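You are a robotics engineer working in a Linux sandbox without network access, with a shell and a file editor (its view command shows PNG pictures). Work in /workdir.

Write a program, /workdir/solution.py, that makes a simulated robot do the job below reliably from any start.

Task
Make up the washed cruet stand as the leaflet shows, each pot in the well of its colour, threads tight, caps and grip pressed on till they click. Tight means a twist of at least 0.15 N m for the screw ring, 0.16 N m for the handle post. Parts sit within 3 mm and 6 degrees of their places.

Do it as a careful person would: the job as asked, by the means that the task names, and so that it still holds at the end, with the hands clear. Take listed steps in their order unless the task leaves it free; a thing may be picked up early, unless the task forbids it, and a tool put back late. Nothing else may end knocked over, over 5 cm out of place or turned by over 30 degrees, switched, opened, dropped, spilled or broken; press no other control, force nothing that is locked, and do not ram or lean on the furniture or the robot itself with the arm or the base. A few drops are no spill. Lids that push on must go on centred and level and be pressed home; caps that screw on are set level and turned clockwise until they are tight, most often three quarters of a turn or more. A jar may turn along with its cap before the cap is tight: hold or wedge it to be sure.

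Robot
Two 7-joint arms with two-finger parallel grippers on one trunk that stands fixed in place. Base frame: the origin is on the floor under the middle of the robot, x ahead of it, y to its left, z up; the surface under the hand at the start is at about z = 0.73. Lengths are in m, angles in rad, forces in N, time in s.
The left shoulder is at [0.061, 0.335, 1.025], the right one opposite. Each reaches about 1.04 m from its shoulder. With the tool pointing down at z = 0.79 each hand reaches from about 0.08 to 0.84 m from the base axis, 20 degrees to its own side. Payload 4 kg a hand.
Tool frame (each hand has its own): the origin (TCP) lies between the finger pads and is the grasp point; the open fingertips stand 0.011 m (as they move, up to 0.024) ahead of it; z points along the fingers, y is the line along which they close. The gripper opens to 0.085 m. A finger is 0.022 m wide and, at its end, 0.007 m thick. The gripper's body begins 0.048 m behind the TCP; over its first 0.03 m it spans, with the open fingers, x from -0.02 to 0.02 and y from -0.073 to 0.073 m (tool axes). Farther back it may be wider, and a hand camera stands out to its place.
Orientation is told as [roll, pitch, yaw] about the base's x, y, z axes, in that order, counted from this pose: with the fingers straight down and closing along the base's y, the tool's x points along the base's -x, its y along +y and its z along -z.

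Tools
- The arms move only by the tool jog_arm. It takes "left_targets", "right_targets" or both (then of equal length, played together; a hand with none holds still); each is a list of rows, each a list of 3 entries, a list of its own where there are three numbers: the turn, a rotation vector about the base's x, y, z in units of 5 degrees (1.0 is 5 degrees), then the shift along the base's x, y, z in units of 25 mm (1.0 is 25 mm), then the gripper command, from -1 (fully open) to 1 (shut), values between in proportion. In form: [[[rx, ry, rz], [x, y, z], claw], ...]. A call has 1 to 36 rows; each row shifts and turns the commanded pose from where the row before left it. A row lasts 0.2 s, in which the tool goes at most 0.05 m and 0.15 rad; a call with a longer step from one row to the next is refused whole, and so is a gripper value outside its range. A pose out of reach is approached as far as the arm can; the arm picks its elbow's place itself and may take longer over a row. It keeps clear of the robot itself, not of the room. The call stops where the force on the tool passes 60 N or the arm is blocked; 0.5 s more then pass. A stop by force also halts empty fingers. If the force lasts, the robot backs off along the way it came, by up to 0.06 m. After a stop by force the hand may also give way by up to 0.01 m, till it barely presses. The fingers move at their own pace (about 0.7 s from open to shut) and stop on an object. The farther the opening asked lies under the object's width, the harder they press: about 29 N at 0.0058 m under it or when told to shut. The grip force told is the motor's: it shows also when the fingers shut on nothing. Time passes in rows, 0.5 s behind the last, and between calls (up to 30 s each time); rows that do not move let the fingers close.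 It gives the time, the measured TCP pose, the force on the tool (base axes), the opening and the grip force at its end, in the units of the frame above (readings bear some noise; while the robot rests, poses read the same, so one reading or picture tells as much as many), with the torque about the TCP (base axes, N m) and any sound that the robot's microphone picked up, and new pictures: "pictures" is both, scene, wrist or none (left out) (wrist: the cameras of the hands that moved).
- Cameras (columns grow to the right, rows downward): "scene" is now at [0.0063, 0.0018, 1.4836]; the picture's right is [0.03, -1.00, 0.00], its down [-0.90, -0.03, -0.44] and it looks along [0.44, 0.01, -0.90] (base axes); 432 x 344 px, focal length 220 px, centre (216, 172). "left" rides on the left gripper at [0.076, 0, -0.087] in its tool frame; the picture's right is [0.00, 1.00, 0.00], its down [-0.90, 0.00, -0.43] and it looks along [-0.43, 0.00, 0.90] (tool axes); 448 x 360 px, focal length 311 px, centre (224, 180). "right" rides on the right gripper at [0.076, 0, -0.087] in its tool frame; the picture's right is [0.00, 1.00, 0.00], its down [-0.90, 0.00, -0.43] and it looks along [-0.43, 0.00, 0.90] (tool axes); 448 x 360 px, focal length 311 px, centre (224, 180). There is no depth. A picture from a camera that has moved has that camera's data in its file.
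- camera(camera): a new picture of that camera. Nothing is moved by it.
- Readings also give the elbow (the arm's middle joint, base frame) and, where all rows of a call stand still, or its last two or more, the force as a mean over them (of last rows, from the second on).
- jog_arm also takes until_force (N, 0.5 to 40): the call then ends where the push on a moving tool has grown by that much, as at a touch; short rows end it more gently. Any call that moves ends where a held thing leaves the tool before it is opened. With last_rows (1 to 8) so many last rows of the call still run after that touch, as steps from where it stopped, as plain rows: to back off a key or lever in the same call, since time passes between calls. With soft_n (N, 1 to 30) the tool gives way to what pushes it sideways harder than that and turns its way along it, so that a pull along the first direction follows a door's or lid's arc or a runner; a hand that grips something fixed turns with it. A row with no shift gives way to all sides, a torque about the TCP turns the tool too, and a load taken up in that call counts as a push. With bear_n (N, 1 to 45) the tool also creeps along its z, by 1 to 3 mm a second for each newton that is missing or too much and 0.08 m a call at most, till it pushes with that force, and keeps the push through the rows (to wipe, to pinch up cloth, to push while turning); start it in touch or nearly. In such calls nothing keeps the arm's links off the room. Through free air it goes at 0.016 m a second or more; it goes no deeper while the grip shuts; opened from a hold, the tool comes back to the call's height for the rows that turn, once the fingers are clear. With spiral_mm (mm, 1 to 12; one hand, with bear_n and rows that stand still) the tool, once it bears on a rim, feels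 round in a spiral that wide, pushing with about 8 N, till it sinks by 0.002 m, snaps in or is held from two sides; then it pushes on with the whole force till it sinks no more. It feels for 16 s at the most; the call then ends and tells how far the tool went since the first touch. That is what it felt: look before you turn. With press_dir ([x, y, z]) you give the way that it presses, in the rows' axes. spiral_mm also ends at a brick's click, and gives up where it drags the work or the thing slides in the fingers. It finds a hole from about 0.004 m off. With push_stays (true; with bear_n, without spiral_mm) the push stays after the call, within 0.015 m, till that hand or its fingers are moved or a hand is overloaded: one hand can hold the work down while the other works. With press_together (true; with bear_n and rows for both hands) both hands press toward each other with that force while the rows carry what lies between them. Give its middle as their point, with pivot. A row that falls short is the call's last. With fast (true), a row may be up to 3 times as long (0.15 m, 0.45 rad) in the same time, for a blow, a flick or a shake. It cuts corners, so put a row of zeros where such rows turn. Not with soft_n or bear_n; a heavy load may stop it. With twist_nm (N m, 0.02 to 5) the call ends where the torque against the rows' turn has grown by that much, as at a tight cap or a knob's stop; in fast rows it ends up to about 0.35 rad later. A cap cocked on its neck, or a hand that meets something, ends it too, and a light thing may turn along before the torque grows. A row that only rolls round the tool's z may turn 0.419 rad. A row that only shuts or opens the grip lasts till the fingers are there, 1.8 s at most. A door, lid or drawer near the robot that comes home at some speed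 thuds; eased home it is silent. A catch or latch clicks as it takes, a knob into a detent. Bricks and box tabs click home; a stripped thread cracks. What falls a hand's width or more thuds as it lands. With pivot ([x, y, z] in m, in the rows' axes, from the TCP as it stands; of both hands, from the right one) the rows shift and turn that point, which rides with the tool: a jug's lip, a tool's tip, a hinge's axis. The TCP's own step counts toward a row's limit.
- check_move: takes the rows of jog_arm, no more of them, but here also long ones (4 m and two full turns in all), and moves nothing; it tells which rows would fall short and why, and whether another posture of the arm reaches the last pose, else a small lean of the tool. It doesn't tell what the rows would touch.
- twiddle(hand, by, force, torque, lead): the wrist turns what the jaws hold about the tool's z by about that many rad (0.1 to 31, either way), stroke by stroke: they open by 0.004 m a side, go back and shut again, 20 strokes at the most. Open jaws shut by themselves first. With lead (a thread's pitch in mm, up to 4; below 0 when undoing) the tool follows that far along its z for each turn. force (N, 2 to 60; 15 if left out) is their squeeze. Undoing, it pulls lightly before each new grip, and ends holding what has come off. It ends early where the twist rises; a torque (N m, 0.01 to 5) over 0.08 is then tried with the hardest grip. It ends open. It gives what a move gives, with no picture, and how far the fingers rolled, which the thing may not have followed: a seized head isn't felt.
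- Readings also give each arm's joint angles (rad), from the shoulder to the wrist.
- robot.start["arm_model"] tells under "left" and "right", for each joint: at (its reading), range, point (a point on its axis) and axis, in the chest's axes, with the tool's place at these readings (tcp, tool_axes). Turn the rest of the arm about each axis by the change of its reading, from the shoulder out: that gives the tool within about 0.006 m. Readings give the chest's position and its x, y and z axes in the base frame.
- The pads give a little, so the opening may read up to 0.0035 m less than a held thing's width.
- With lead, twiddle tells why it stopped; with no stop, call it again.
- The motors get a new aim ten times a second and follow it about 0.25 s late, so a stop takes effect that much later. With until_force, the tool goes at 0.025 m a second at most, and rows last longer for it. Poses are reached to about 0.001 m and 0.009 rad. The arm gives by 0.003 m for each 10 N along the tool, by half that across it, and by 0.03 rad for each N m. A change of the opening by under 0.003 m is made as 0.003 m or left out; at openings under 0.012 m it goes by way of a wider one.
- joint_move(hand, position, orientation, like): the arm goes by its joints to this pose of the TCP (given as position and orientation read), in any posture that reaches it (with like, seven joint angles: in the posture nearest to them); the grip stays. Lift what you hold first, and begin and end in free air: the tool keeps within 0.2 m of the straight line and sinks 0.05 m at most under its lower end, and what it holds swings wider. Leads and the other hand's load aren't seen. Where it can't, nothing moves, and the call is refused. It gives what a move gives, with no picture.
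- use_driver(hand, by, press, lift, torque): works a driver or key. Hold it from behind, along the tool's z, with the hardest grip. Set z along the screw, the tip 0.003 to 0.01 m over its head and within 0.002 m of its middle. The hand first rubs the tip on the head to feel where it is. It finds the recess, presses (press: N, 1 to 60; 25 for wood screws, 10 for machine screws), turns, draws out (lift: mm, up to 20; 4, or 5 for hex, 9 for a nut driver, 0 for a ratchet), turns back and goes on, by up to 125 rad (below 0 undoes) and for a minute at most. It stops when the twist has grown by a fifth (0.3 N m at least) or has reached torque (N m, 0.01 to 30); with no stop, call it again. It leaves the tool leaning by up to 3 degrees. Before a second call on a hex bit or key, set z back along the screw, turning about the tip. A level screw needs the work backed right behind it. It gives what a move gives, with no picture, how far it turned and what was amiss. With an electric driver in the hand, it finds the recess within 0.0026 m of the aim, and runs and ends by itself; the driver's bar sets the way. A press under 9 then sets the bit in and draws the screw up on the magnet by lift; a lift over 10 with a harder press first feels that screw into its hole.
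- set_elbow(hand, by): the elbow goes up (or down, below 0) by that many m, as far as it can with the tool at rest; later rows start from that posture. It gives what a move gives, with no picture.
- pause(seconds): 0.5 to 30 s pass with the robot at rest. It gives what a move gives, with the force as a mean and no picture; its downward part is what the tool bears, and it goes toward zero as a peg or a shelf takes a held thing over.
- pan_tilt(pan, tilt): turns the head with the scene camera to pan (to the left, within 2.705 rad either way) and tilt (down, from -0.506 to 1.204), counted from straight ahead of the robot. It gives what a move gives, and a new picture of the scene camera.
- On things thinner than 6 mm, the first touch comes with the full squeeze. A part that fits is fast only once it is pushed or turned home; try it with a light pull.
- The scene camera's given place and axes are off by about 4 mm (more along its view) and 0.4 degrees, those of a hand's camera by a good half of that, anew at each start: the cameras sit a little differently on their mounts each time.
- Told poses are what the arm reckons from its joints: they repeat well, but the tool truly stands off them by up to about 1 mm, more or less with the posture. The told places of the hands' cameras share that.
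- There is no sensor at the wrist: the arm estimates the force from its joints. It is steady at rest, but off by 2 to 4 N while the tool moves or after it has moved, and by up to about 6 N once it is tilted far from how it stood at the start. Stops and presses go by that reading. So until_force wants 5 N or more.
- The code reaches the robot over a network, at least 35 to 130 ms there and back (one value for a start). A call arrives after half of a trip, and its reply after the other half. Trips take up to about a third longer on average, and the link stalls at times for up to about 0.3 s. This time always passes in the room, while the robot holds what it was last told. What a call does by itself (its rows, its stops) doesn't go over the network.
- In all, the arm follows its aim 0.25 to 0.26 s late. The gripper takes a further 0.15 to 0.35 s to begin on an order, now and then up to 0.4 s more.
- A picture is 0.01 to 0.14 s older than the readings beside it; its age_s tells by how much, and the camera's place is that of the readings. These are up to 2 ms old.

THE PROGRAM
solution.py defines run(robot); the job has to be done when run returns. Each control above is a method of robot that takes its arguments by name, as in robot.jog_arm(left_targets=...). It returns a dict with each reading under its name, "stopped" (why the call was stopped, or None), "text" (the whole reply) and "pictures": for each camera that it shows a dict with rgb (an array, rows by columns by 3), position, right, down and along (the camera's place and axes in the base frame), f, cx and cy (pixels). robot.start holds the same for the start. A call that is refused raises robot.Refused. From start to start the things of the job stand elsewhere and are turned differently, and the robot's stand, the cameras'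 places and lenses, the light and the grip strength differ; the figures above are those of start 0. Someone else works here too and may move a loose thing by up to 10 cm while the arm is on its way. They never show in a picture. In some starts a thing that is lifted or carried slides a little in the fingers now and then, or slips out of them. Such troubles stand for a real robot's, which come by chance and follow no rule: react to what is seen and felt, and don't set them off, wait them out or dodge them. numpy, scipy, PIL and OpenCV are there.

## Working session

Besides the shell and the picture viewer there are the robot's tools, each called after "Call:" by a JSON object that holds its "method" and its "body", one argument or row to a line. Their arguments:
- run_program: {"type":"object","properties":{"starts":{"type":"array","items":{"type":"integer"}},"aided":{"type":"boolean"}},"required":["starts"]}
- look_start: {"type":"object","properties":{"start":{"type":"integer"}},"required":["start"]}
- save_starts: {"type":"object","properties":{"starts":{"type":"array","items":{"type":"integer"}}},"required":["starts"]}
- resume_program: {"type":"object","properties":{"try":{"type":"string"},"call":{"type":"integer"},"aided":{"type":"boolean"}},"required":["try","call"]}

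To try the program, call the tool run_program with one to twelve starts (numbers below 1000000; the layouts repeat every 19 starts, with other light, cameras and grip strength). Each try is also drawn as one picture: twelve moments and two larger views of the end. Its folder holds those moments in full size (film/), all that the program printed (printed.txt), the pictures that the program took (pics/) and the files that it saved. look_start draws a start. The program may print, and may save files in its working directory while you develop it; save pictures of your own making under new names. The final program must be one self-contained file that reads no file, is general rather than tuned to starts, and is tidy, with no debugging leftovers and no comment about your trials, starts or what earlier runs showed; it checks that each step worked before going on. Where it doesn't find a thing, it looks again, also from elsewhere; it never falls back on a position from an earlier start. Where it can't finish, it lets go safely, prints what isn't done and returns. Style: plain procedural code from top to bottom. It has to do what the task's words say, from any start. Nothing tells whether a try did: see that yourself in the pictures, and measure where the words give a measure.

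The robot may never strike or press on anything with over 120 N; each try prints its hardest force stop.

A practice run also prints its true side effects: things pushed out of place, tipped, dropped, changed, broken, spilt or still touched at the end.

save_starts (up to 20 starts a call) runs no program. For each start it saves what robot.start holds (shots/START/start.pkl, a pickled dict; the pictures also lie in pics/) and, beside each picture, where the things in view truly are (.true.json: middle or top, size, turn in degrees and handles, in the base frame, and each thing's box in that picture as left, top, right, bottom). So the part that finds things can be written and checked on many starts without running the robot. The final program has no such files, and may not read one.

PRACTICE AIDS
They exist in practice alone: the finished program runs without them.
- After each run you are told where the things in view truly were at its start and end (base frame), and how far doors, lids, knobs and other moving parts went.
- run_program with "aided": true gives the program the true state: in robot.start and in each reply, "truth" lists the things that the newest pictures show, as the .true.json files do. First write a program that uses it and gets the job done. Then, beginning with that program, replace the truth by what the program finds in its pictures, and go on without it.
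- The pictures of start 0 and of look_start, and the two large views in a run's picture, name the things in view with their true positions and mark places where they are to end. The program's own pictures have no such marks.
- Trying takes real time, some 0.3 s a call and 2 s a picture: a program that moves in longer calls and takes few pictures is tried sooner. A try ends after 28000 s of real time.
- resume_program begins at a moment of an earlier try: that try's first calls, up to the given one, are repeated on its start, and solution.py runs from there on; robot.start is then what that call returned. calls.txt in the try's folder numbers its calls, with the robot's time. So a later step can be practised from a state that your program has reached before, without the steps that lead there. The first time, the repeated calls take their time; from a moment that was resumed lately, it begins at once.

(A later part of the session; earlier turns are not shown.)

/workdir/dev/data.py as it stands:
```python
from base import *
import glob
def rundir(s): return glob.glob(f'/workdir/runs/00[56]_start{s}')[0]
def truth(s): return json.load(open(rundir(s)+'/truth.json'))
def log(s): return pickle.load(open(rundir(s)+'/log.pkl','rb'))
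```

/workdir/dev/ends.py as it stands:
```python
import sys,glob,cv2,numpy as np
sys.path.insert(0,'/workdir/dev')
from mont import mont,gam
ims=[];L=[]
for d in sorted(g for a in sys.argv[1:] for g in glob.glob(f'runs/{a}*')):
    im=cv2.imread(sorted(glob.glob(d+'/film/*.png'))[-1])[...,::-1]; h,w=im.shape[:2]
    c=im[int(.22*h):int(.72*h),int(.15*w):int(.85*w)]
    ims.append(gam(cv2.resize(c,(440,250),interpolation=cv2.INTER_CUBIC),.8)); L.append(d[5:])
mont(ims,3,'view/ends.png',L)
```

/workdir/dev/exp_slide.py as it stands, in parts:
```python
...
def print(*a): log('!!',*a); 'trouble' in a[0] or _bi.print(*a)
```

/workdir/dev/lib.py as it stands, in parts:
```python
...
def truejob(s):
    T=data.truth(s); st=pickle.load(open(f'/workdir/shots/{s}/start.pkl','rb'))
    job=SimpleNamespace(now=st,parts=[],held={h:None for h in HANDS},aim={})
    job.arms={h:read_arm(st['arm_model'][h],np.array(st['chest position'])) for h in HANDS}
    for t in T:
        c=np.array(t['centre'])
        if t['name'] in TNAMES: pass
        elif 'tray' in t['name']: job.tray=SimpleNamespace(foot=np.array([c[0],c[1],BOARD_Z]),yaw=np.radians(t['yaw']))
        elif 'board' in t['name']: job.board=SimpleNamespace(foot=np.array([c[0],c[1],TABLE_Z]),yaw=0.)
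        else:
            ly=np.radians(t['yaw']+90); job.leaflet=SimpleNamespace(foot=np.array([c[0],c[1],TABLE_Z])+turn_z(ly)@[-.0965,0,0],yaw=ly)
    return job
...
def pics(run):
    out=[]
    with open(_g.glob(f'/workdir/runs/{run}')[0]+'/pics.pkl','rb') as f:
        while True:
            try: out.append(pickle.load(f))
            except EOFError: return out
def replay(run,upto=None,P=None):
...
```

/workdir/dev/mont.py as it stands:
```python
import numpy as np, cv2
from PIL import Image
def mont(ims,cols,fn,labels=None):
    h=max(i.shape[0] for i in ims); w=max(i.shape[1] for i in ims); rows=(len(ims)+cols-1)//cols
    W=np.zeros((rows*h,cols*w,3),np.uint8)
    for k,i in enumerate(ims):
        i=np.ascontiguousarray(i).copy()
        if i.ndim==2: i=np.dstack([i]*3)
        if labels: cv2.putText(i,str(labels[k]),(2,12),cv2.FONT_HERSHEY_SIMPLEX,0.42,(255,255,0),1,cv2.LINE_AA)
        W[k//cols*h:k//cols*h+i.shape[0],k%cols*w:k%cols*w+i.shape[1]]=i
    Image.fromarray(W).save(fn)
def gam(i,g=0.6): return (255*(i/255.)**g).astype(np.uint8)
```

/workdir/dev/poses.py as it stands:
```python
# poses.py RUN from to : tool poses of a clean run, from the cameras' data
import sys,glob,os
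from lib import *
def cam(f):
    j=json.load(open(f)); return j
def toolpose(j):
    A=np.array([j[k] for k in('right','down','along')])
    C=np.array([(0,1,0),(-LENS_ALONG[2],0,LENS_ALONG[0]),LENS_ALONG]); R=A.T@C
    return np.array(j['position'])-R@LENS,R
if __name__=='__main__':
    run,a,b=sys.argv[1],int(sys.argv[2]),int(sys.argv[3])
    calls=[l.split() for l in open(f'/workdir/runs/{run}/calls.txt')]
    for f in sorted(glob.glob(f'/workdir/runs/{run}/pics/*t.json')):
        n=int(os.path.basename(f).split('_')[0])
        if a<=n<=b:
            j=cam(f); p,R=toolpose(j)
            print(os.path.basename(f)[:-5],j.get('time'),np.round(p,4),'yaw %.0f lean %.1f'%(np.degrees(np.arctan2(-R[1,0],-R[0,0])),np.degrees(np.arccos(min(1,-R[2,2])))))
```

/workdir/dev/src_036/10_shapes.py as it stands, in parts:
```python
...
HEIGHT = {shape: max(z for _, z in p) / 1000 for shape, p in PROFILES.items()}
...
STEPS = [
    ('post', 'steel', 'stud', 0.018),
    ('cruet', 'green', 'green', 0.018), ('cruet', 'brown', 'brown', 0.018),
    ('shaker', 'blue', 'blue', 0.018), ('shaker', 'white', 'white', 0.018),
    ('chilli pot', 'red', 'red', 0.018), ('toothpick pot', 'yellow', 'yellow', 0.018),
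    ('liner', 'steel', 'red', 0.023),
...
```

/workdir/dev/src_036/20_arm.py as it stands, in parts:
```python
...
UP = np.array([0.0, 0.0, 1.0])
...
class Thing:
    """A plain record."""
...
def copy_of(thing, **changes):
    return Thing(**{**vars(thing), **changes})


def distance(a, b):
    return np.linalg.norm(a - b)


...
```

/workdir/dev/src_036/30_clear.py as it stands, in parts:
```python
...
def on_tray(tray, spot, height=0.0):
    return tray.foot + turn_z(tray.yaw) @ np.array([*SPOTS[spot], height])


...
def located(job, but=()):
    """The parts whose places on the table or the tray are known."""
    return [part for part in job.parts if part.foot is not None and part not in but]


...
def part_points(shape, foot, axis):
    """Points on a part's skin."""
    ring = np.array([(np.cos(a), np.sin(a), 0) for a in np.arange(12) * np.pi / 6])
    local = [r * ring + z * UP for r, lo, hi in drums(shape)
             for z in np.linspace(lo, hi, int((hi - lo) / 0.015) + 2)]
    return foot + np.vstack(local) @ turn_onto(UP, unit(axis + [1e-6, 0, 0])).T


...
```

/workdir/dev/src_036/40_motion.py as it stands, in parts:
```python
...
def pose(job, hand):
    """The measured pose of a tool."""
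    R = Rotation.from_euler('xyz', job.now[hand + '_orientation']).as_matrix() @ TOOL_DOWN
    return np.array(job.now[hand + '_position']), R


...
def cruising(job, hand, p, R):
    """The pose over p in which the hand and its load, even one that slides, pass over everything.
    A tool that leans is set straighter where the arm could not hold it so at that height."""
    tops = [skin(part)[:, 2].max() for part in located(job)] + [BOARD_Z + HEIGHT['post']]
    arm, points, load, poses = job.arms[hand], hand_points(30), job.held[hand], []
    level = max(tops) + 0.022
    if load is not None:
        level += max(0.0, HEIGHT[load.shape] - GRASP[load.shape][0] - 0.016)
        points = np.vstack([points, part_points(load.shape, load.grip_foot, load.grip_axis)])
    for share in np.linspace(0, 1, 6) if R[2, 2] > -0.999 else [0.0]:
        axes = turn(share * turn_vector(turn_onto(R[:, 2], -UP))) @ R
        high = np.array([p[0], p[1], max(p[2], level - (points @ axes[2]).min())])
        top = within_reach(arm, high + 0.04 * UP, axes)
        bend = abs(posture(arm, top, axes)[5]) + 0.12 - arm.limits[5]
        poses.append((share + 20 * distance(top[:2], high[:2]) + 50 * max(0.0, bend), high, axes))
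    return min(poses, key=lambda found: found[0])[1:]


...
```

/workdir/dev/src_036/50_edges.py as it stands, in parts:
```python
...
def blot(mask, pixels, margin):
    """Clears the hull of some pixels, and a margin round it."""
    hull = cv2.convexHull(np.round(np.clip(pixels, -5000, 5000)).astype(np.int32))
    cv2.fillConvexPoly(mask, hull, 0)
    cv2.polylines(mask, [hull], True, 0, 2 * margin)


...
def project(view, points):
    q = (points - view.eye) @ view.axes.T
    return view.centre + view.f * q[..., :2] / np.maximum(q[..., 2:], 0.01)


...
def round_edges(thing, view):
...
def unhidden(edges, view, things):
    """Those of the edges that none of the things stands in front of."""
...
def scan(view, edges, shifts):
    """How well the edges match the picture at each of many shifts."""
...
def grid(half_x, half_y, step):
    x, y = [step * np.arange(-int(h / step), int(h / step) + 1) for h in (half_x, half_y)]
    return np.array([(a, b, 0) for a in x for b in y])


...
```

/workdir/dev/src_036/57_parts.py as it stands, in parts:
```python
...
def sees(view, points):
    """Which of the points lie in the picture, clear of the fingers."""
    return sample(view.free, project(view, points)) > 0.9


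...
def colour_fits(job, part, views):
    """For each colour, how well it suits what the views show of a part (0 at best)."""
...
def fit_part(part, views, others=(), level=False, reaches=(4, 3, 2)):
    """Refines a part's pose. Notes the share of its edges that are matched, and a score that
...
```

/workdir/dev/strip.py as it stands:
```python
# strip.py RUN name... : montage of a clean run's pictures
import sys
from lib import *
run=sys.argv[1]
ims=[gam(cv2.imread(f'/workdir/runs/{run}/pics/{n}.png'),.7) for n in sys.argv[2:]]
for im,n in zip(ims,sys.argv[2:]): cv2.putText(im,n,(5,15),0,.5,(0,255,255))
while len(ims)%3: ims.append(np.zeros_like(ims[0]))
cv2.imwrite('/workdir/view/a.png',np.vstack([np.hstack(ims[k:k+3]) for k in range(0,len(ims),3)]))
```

```bash
cd /workdir; rm -f view/*.png; python3 dev/poses.py 038_start192 395 450 | cut -c1-80; cat dev/exp_drop.py
```

```text
395_right None [ 0.4286 -0.1688  0.9896] yaw -140 lean 0.7
396_right None [ 0.4292 -0.1691  0.8681] yaw -140 lean 0.8
399_right None [ 0.4326 -0.1246  0.973 ] yaw -93 lean 0.6
400_right None [ 0.4641 -0.1984  0.9738] yaw 141 lean 0.6
403_left None [0.435  0.5698 0.9789] yaw -120 lean 0.6
404_left None [0.5862 0.2667 0.9788] yaw -98 lean 0.8
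405_left None [0.4742 0.0673 0.9787] yaw -87 lean 0.8
406_left None [0.4002 0.0133 0.9786] yaw -177 lean 0.9
407_left None [ 0.4396 -0.0461  0.9786] yaw 82 lean 0.2
408_left None [0.3954 0.0431 0.9786] yaw 84 lean 0.4
409_left None [0.4474 0.272  0.9784] yaw 112 lean 0.5
411_right None [ 0.3378 -0.5922  0.9818] yaw 53 lean 0.4
412_right None [ 0.58   -0.4685  0.9802] yaw 89 lean 0.8
413_right None [ 0.3616 -0.1357  0.981 ] yaw 87 lean 0.7
414_right None [ 0.497  -0.011   0.9801] yaw 170 lean 0.7
415_right None [ 0.5648 -0.0491  0.9812] yaw -131 lean 0.0
416_right None [ 0.3155 -0.2404  0.9803] yaw -88 lean 0.4
417_right None [ 0.4235 -0.4694  0.9803] yaw -120 lean 0.6
421_left None [0.7636 0.4456 0.9722] yaw 159 lean 48.7
425_left None [0.772  0.3369 0.9723] yaw -150 lean 48.7
431_right None [ 0.7574 -0.5477  0.9734] yaw -167 lean 48.6
434_right None [ 0.7809 -0.4422  0.9731] yaw 141 lean 48.7
438_left None [0.3441 0.4408 0.979 ] yaw -66 lean 0.6
439_left None [0.3961 0.3224 0.9789] yaw -73 lean 0.7
440_left None [ 0.3625 -0.0067  0.9788] yaw -110 lean 0.6
441_left None [ 0.5203 -0.0485  0.9791] yaw 152 lean 0.4
444_left None [ 0.521  -0.0484  0.9793] yaw 152 lean 0.6
445_left None [ 0.468  -0.071   0.9785] yaw 91 lean 0.8
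446_left None [0.4493 0.2115 0.979 ] yaw 106 lean 0.3
447_left None [0.4607 0.2533 0.9794] yaw 79 lean 0.0
449_right None [ 0.3953 -0.6801  0.9793] yaw 70 lean 0.5
450_right None [ 0.456  -0.5092  0.9804] yaw 94 lean 0.6
# stress test: lets parts fall on purpose to exercise the recovery
import os as _os
_rng=np.random.default_rng(int(_os.getcwd().split('start')[-1]) if 'start' in _os.getcwd() else 0); _done=set(); _OUT=[]
_lu=line_up
def line_up(job,hand,step):
    if id(step) not in _done:
        _done.add(id(step))
        if _rng.random()<(.6 if step.shape in END_MARKS else .3):
            way=way_up(job,hand); seat=on_tray(job.tray,step.spot); goal=np.r_[seat[:2],way[-1][0][2]]
            way+=straight(way[-1],goal); k=int(min(_rng.choice([2,3,3,4,4,5,6,8]),len(way)-1))
            f0=held_foot(job,hand)
            jog(job,hand,way[:k]+[job.held[hand].width+.012]+way[k:k+2]); jog(job,hand,[0.0])
            log('DROP',step.colour,step.shape,'row',k,'from',_mm(f0),'at',_mm(way[k-1][0])); step.dropped=True
            raise Trouble('test drop')
    return _lu(job,hand,step)
_ms3=make_step; _bad=set()
def make_step(job,step):
    if step.spot in _bad: return True
    t0,n0=job.now['time'],_N[0]
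    try: ok=_ms3(job,step)
    except Exception: log(_tb.format_exc()); ok=False; _OUT.append('CRASH')
    log('RESULT',step.colour,step.shape,'dropped' if hasattr(step,'dropped') else '-',ok,'%ds'%(job.now['time']-t0),'#%d'%n0)
    if not ok:
        _bad.add(step.spot); give_up(job,step); _bi.print('FAILED',step.colour,step.shape,'#%d'%n0)
        for h in HANDS: park(job,h)
        ask(job,'pan_tilt',pan=0.0,tilt=1.0)
    return True
def print(*a): log('!!',*a)
```

```bash
cd /workdir; python3 dev/strip.py 038_start192 395_right 396_right 399_right 400_right 413_right 414_right; cat dev/t158.py | head -30
```

```text
from lib import *
from poses import toolpose
def loadview(run,name,opening):
    j=json.load(open(f'/workdir/runs/{run}/pics/{name}.json')); j['rgb']=cv2.imread(f'/workdir/runs/{run}/pics/{name}.png')[...,::-1]
    return make_view(j,name.split('_')[1],opening),toolpose(j)
for name in('040_right','041_right','048_right','054_right','060_right','179_right'):
    view,(p,R)=loadview('032_start158',name,.0145)
    inside=copy_of(view,eye=(view.eye-p)@R,axes=view.axes@R)
    held=Thing(shape='post',foot=np.array([0,0,.105+tip_reach(.015)]),axis=-UP)
    edges=unhidden(round_edges(held,inside),inside,[])
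    out=[]
    for z in np.arange(-.004,.036,.002):
        sl=grid(.004,0,.001)+[0,0,z]
        out.append((scan(inside,edges,sl)/(edges[2].sum()+1)).max())
    print(name,' '.join('%.2f'%o for o in out))
```

View /workdir/view/a.png

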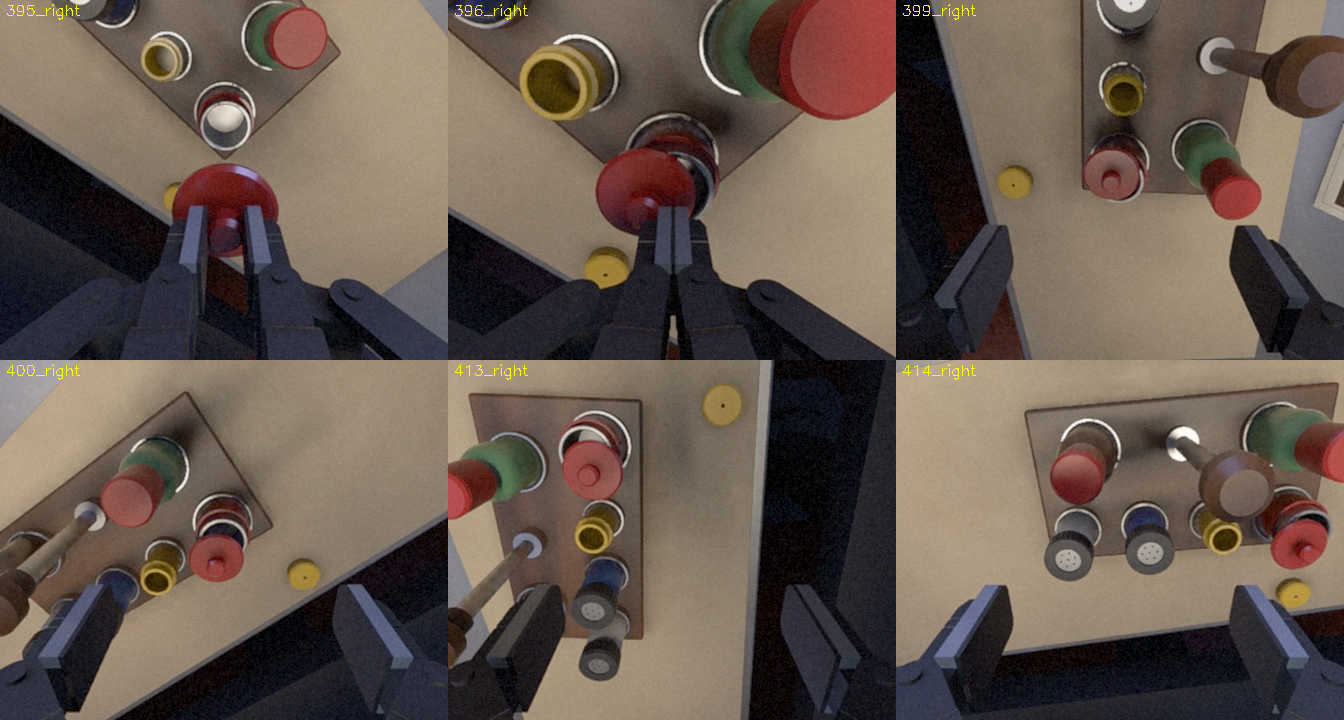

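```bash
cd /workdir; cat > dev/t_seat.py <<'E'
from lib import *
import sys
def on_seat(job, part, step, views):
    seat, shifts, others, trials = on_tray(job.tray, step.spot, step.height), grid(0.02, 0.02, 0.002), located(job), []
    for rise in (0.0, 0.006, 0.012):
        guess = copy_of(part, foot=seat + rise * UP, axis=UP, views=views)
        scores = sum(scan(view, unhidden(round_edges(guess, view), view, others), shifts) for view in views)
        guess.foot = guess.foot + shifts[scores.argmax()]
        trials.append(fit_part(guess, views, others, level=True))
    return max(trials, key=lambda t: t.score), seat
steps=[Thing(shape=s, colour=c, spot=spot, height=z) for s, c, spot, z in STEPS]
out=[]
for run in sys.argv[1:]:
    P=pics(run)
    def ns(e): return sum(p['step'] is not None for p in e['state']['parts'])
    hi=[i for i,e in enumerate(P) if i>16 and e['cam']!='scene' and e['pic']['position'][2]>1.02 and e['who'] in('line_up','view_of','pick_up')]
    for k,st in enumerate(steps):
        prev=max([j for j in range(k) if steps[j].spot==st.spot],default=-1); nxt=min([j for j in range(k+1,19) if steps[j].spot==st.spot],default=19)
        for label,lo,up in((0,prev+1,k),(1,k+1,nxt)):
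            c=[i for i in hi if lo<=ns(P[i])<=up]
            if not c: continue
            job,_,view=replay(run,c[-1],P); seat=on_tray(job.tray,st.spot,st.height); mid=seat+HEIGHT[st.shape]/2*UP
            c=sorted(c,key=lambda i:distance(np.array(P[i]['pic']['position'])[:2],seat[:2]))[:6]; V=[]
            for i in c:
                v=view(i); e=P[i]
                for d in e['state']['parts']:
                    if d['held']:
                        p,R=pose(Thing(now=e['r']),e['cam']); blot(v.free,project(v,p+part_points(d['shape'],d['grip_foot'],d['grip_axis'])@R.T),4); v.soft*=v.free[...,None]
                if sees(v,mid+grid(.025,.025,.0125)).mean()>.9: V.append(v)
                if len(V)==2: break
            if len(V)<2: continue
            job.parts=[p for p in job.parts if p.step is not None and not(p.step.spot==st.spot and p.shape==st.shape)]
            t,seat=on_seat(job,Thing(shape=st.shape),st,V); cf=colour_fits(job,t,V)[st.colour]
            out.append((st.shape,label,t.share,t.score,cf,distance(t.foot,seat)))
pickle.dump(out,open('/tmp/seat_%s.pkl'%sys.argv[1],'wb'))
E
ls -d runs/026* runs/027* | xargs -n1 basename | tr '\n' ' '; export OMP_NUM_THREADS=1 OPENBLAS_NUM_THREADS=1; rm -f /tmp/seat_*; time (timeout 250 python3 dev/t_seat.py 026_start114 026_start115 026_start117 026_start118 026_start119 026_start120 & timeout 250 python3 dev/t_seat.py 026_start122 026_start123 027_start124 027_start125 027_start126 027_start127; wait); python3 - <<'E'
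import pickle,glob,numpy as np
o=[x for f in glob.glob('/tmp/seat_*') for x in pickle.load(open(f,'rb'))]
for s in dict.fromkeys(x[0] for x in o):
    for l in (0,1):
        a=np.array([x[2:] for x in o if x[0]==s and x[1]==l])
        if len(a): print('%-14s %d n%2d share %s  colour %s  sc+col %s off %s'%(s,l,len(a),np.percentile(a[:,0],[0,50,100]).round(2),np.percentile(a[:,2],[0,50,100]).round(1),np.percentile(a[:,1]+.7*a[:,2],[0,50,100]).round(1),np.percentile(1000*a[:,3],[0,50,100]).round(0)))
E
```

```text
026_start114 026_start115 026_start116 026_start117 026_start118 026_start119 026_start120 026_start121 026_start122 026_start123 027_start124 027_start125 027_start126 027_start127 027_start128 027_start129 027_start130 027_start131 027_start132 post           1 n 7 share [0.54 0.63 0.67]  colour [-0.4 -0.2 -0.1]  sc+col [3.2 4.  4.4] off [0. 1. 3.]
cruet          0 n 6 share [0.22 0.26 0.3 ]  colour [-2.1 -0.6 -0.4]  sc+col [-1.8 -0.3  0.3] off [ 3.  4. 14.]
cruet          1 n23 share [0.44 0.51 0.56]  colour [-0.4 -0.1 -0. ]  sc+col [2.1 3.1 3.7] off [ 0.  1. 12.]
shaker         0 n23 share [0.2  0.26 0.37]  colour [-0.4 -0.2 -0. ]  sc+col [-0.7 -0.1  1.3] off [ 3.  5. 20.]
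shaker         1 n22 share [0.49 0.58 0.71]  colour [-1.9 -0.3 -0. ]  sc+col [2.2 3.3 5.3] off [0. 1. 6.]
chilli pot     0 n11 share [0.28 0.33 0.49]  colour [-0.4 -0.2 -0.1]  sc+col [0.1 0.9 3.2] off [ 6. 16. 22.]
chilli pot     1 n 4 share [0.61 0.68 0.71]  colour [-1.1 -0.6 -0.4]  sc+col [4.5 5.1 5.6] off [1. 1. 1.]
toothpick pot  0 n12 share [0.26 0.36 0.51]  colour [-0.7 -0.1 -0. ]  sc+col [-0.3  1.4  3.4] off [ 4.  8. 19.]
toothpick pot  1 n12 share [0.48 0.57 0.65]  colour [-1.1 -0.6 -0.1]  sc+col [2.9 3.6 4.7] off [ 0.  6. 12.]
liner          0 n 2 share [0.35 0.39 0.43]  colour [-1.8 -1.4 -1. ]  sc+col [-0.3  0.5  1.3] off [ 2.  8. 14.]
liner          1 n12 share [0.67 0.79 0.85]  colour [-0.8 -0.3 -0. ]  sc+col [3.9 5.2 5.9] off [0. 1. 2.]
pourer         0 n21 share [0.23 0.32 0.47]  colour [-1.5 -1.1 -0.3]  sc+col [-0.9  0.1  1.2] off [1. 3. 6.]
pourer         1 n10 share [0.42 0.63 0.71]  colour [-0.7 -0.4 -0.3]  sc+col [1.2 3.1 3.7] off [1. 1. 2.]
sifter         0 n22 share [0.39 0.52 0.65]  colour [-1.9 -0.3 -0. ]  sc+col [0.5 1.7 2.8] off [ 1.  2. 16.]
sifter         1 n15 share [0.52 0.65 0.74]  colour [-0.7 -0.3 -0.1]  sc+col [2.1 3.  3.4] off [0. 1. 2.]
ring           0 n15 share [0.21 0.27 0.3 ]  colour [-1.7 -1.3 -1. ]  sc+col [-1.1 -0.8 -0.2] off [ 4.  6. 16.]
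ring           1 n20 share [0.44 0.64 0.74]  colour [-1.  -0.4 -0.2]  sc+col [1.4 3.7 4.9] off [0. 1. 5.]
dust cap       0 n 9 share [0.11 0.28 0.35]  colour [-1.4 -1.3 -1. ]  sc+col [-2.1 -0.7  0. ] off [11. 15. 25.]
dust cap       1 n 8 share [0.52 0.79 0.84]  colour [-0.7 -0.3 -0.2]  sc+col [2.2 5.  5.5] off [0. 1. 2.]
lid            0 n10 share [0.34 0.4  0.43]  colour [-1.7 -1.5 -1.5]  sc+col [-0.   0.8  1.2] off [4. 5. 8.]
cap            0 n12 share [0.33 0.43 0.59]  colour [-1.2 -0.9 -0.3]  sc+col [0.  1.3 2.7] off [ 2.  5. 11.]
grip           0 n 4 share [0.11 0.16 0.2 ]  colour [-1.9 -1.4 -0.4]  sc+col [-2.3 -1.9 -0.8] off [12. 19. 25.]
real	0m43.605s
user	1m20.092s
sys	0m1.574s
```

```bash
cd /workdir && cmp solution.py dev/solution_v3.py && echo same && wc solution.py && python3 -m py_compile solution.py && echo ok && python3 dev/ends.py 038 && ls -la view/ends.png
```

```text
same
 1944 12173 93059 solution.py
ok
-rw-r--r-- 1 agent agent 1362206 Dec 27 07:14 view/ends.png
```

View /workdir/view/ends.png

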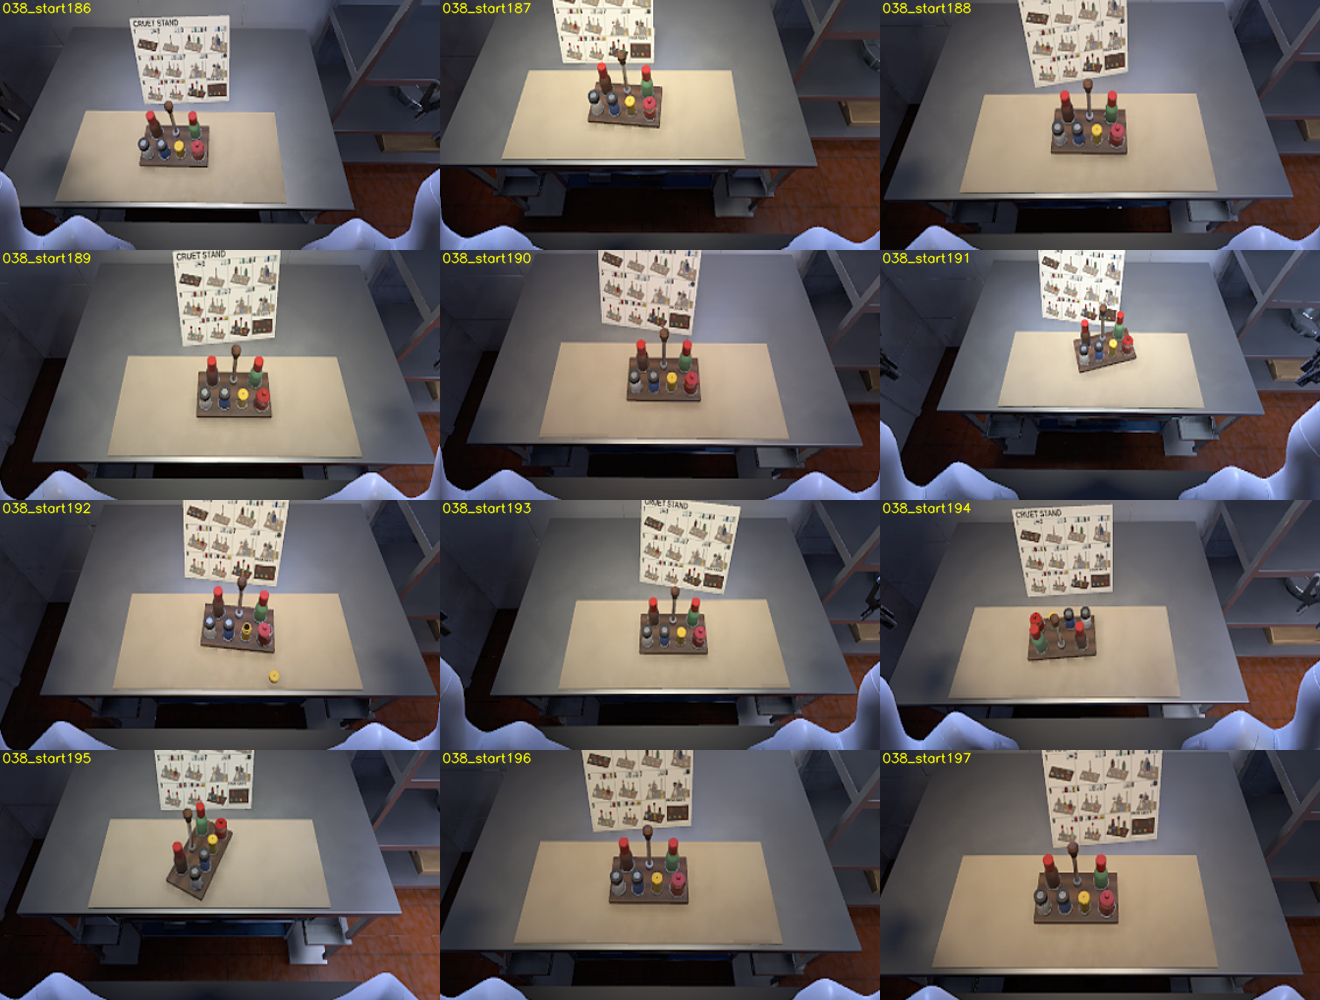

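```bash
cd /workdir && grep -nE "open\(|pickle|json|truth|\.save|imwrite|np\.load|import " solution.py; echo ---; grep -niE "start [0-9]|trial|earlier run|debug|todo" solution.py; echo ---; tail -60 solution.py
```

```text
2:from functools import lru_cache
3:from itertools import product
5:import cv2
6:import numpy as np
7:from scipy.spatial.transform import Rotation
---
1072:    trial = fit_part(copy_of(part), views, located(job, [part]), level=True)
1073:    return trial.share > 0.2 and distance(trial.foot, part.foot) < 0.004
1832:    trial = fit_part(copy_of(part, foot=foot), views, located(job, [part]), level=True)
1833:    return trial.share > 0.2 and distance(trial.foot, foot) < 0.003
---
        job.whim = 0.5 * max(0, attempt - 4)
        try:
            empty_hands(job, step)
            part = next((part for part in seated(job) if part.step is step), None)
            if part is not None:
                hand = min(HANDS, key=seating_costs(job, step)[0].get)
                check_seated(job, part, view_over(job, hand, part), (0.0, 0.003, 0.006))
            else:
                part = find_part(job, step)
                if part is None:
                    return False
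                hand = bring(job, part, step)
            if hand is not None:
                make_fast(job, hand, part)
                return True
        except (Trouble, job.robot.Refused) as trouble:
            print('trouble:', trouble)
    return False


def give_up(job, step):
    """Lets go of what is still held, if need be by lowering it where it is."""
    try:
        empty_hands(job, step)
    except (Trouble, job.robot.Refused):
        for hand in [hand for hand in HANDS if job.held[hand] is not None]:
            low = np.r_[job.aim[hand][0][:2], TABLE_Z]
            jog(job, hand, straight(job.aim[hand], low, step=0.005), until_force=6)
            jog(job, hand, [job.held[hand].width + SPARE])
            job.held[hand] = None


def run(robot):
    start = robot.start
    steps = [Thing(shape=s, colour=c, spot=spot, height=z) for s, c, spot, z in STEPS]
    job = Thing(robot=robot, now=start, snapped=False, surveys=0, faults=[], arms={}, aim={},
                claw={}, held={}, mounts={}, whim=0.0, dice=np.random.default_rng(0),
                parts=[Thing(shape=step.shape, colour=step.colour, step=None, foot=None, axis=UP,
                             views=[], score=0.0, last_seen=None, top_way=np.zeros(3))
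                       for step in steps])
    for hand in HANDS:
        job.arms[hand] = read_arm(start['arm_model'][hand], np.array(start['chest position']))
        job.aim[hand], job.claw[hand] = pose(job, hand), FULL_OPEN
        job.held[hand], job.mounts[hand] = None, np.zeros(6)
    try:
        first_look(job)
        while steps and make_step(job, steps[0]):
            steps.pop(0)
        if steps:
            give_up(job, steps[0])
        for hand in HANDS:
            park(job, hand)
    except (Trouble, robot.Refused) as trouble:
        print('trouble:', trouble)
    for step in steps:
        print('not done: the %s %s for the %s spot' % (step.colour, step.shape, step.spot))
    for fault in job.faults:
        print('not done:', fault)
    if not steps and not job.faults:
        print('the cruet stand is made up')
```

```bash
cd /workdir && cat dev/ends.py | head -30; d=$(ls -d */038_start195 038_start195 2>/dev/null | head -1); echo $d; ls $d $d/film | head -50; for s in $(seq 186 197); do echo "== $s"; cat $(dirname $d)/038_start$s/printed.txt | tail -5; done
```

```text
import sys,glob,cv2,numpy as np
sys.path.insert(0,'/workdir/dev')
from mont import mont,gam
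ims=[];L=[]
for d in sorted(g for a in sys.argv[1:] for g in glob.glob(f'runs/{a}*')):
    im=cv2.imread(sorted(glob.glob(d+'/film/*.png'))[-1])[...,::-1]; h,w=im.shape[:2]
    c=im[int(.22*h):int(.72*h),int(.15*w):int(.85*w)]
    ims.append(gam(cv2.resize(c,(440,250),interpolation=cv2.INTER_CUBIC),.8)); L.append(d[5:])
mont(ims,3,'view/ends.png',L)
runs/038_start195
runs/038_start195:
calls.txt
film
film.png
pics
printed.txt
solution.py

runs/038_start195/film:
00_0s.png
01_35s.png
02_99s.png
03_125s.png
04_196s.png
05_288s.png
06_400s.png
07_555s.png
08_762s.png
09_896s.png
10_1053s.png
11_1223s.png
== 186
the cruet stand is made up
== 187
the cruet stand is made up
== 188
trouble: the pourer has been moved
the cruet stand is made up
== 189
the cruet stand is made up
== 190
trouble: the shaker needs another hold
the cruet stand is made up
== 191
the cruet stand is made up
== 192
trouble: the right hand was stopped: stopped in row 6 (right hand): the held thing left the tool; the commanded pose is now the measured one
not done: the red lid for the red spot
not done: the yellow cap for the yellow spot
== 193
trouble: the fingers missed the cruet
trouble: the cruet needs another hold
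the cruet stand is made up
== 194
trouble: the liner needs another hold
the cruet stand is made up
== 195
trouble: the cruet needs another hold
the cruet stand is made up
== 196
the cruet stand is made up
== 197
the cruet stand is made up
```

```bash
cd /workdir && cmp solution.py runs/038_start195/solution.py && echo same_as_run; python3 - <<'E'
import cv2,numpy as np
a=cv2.imread('runs/038_start195/film/00_0s.png');b=cv2.imread('runs/038_start195/film/11_1223s.png')
cv2.imwrite('view/s195.png',np.hstack([a,b]))
E
```

```text
same_as_run
```

View /workdir/view/s195.png

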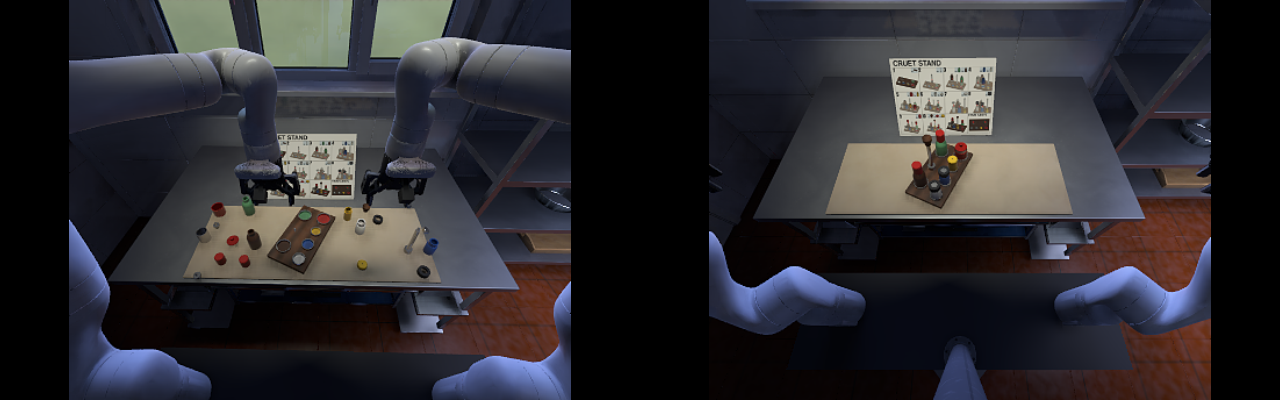

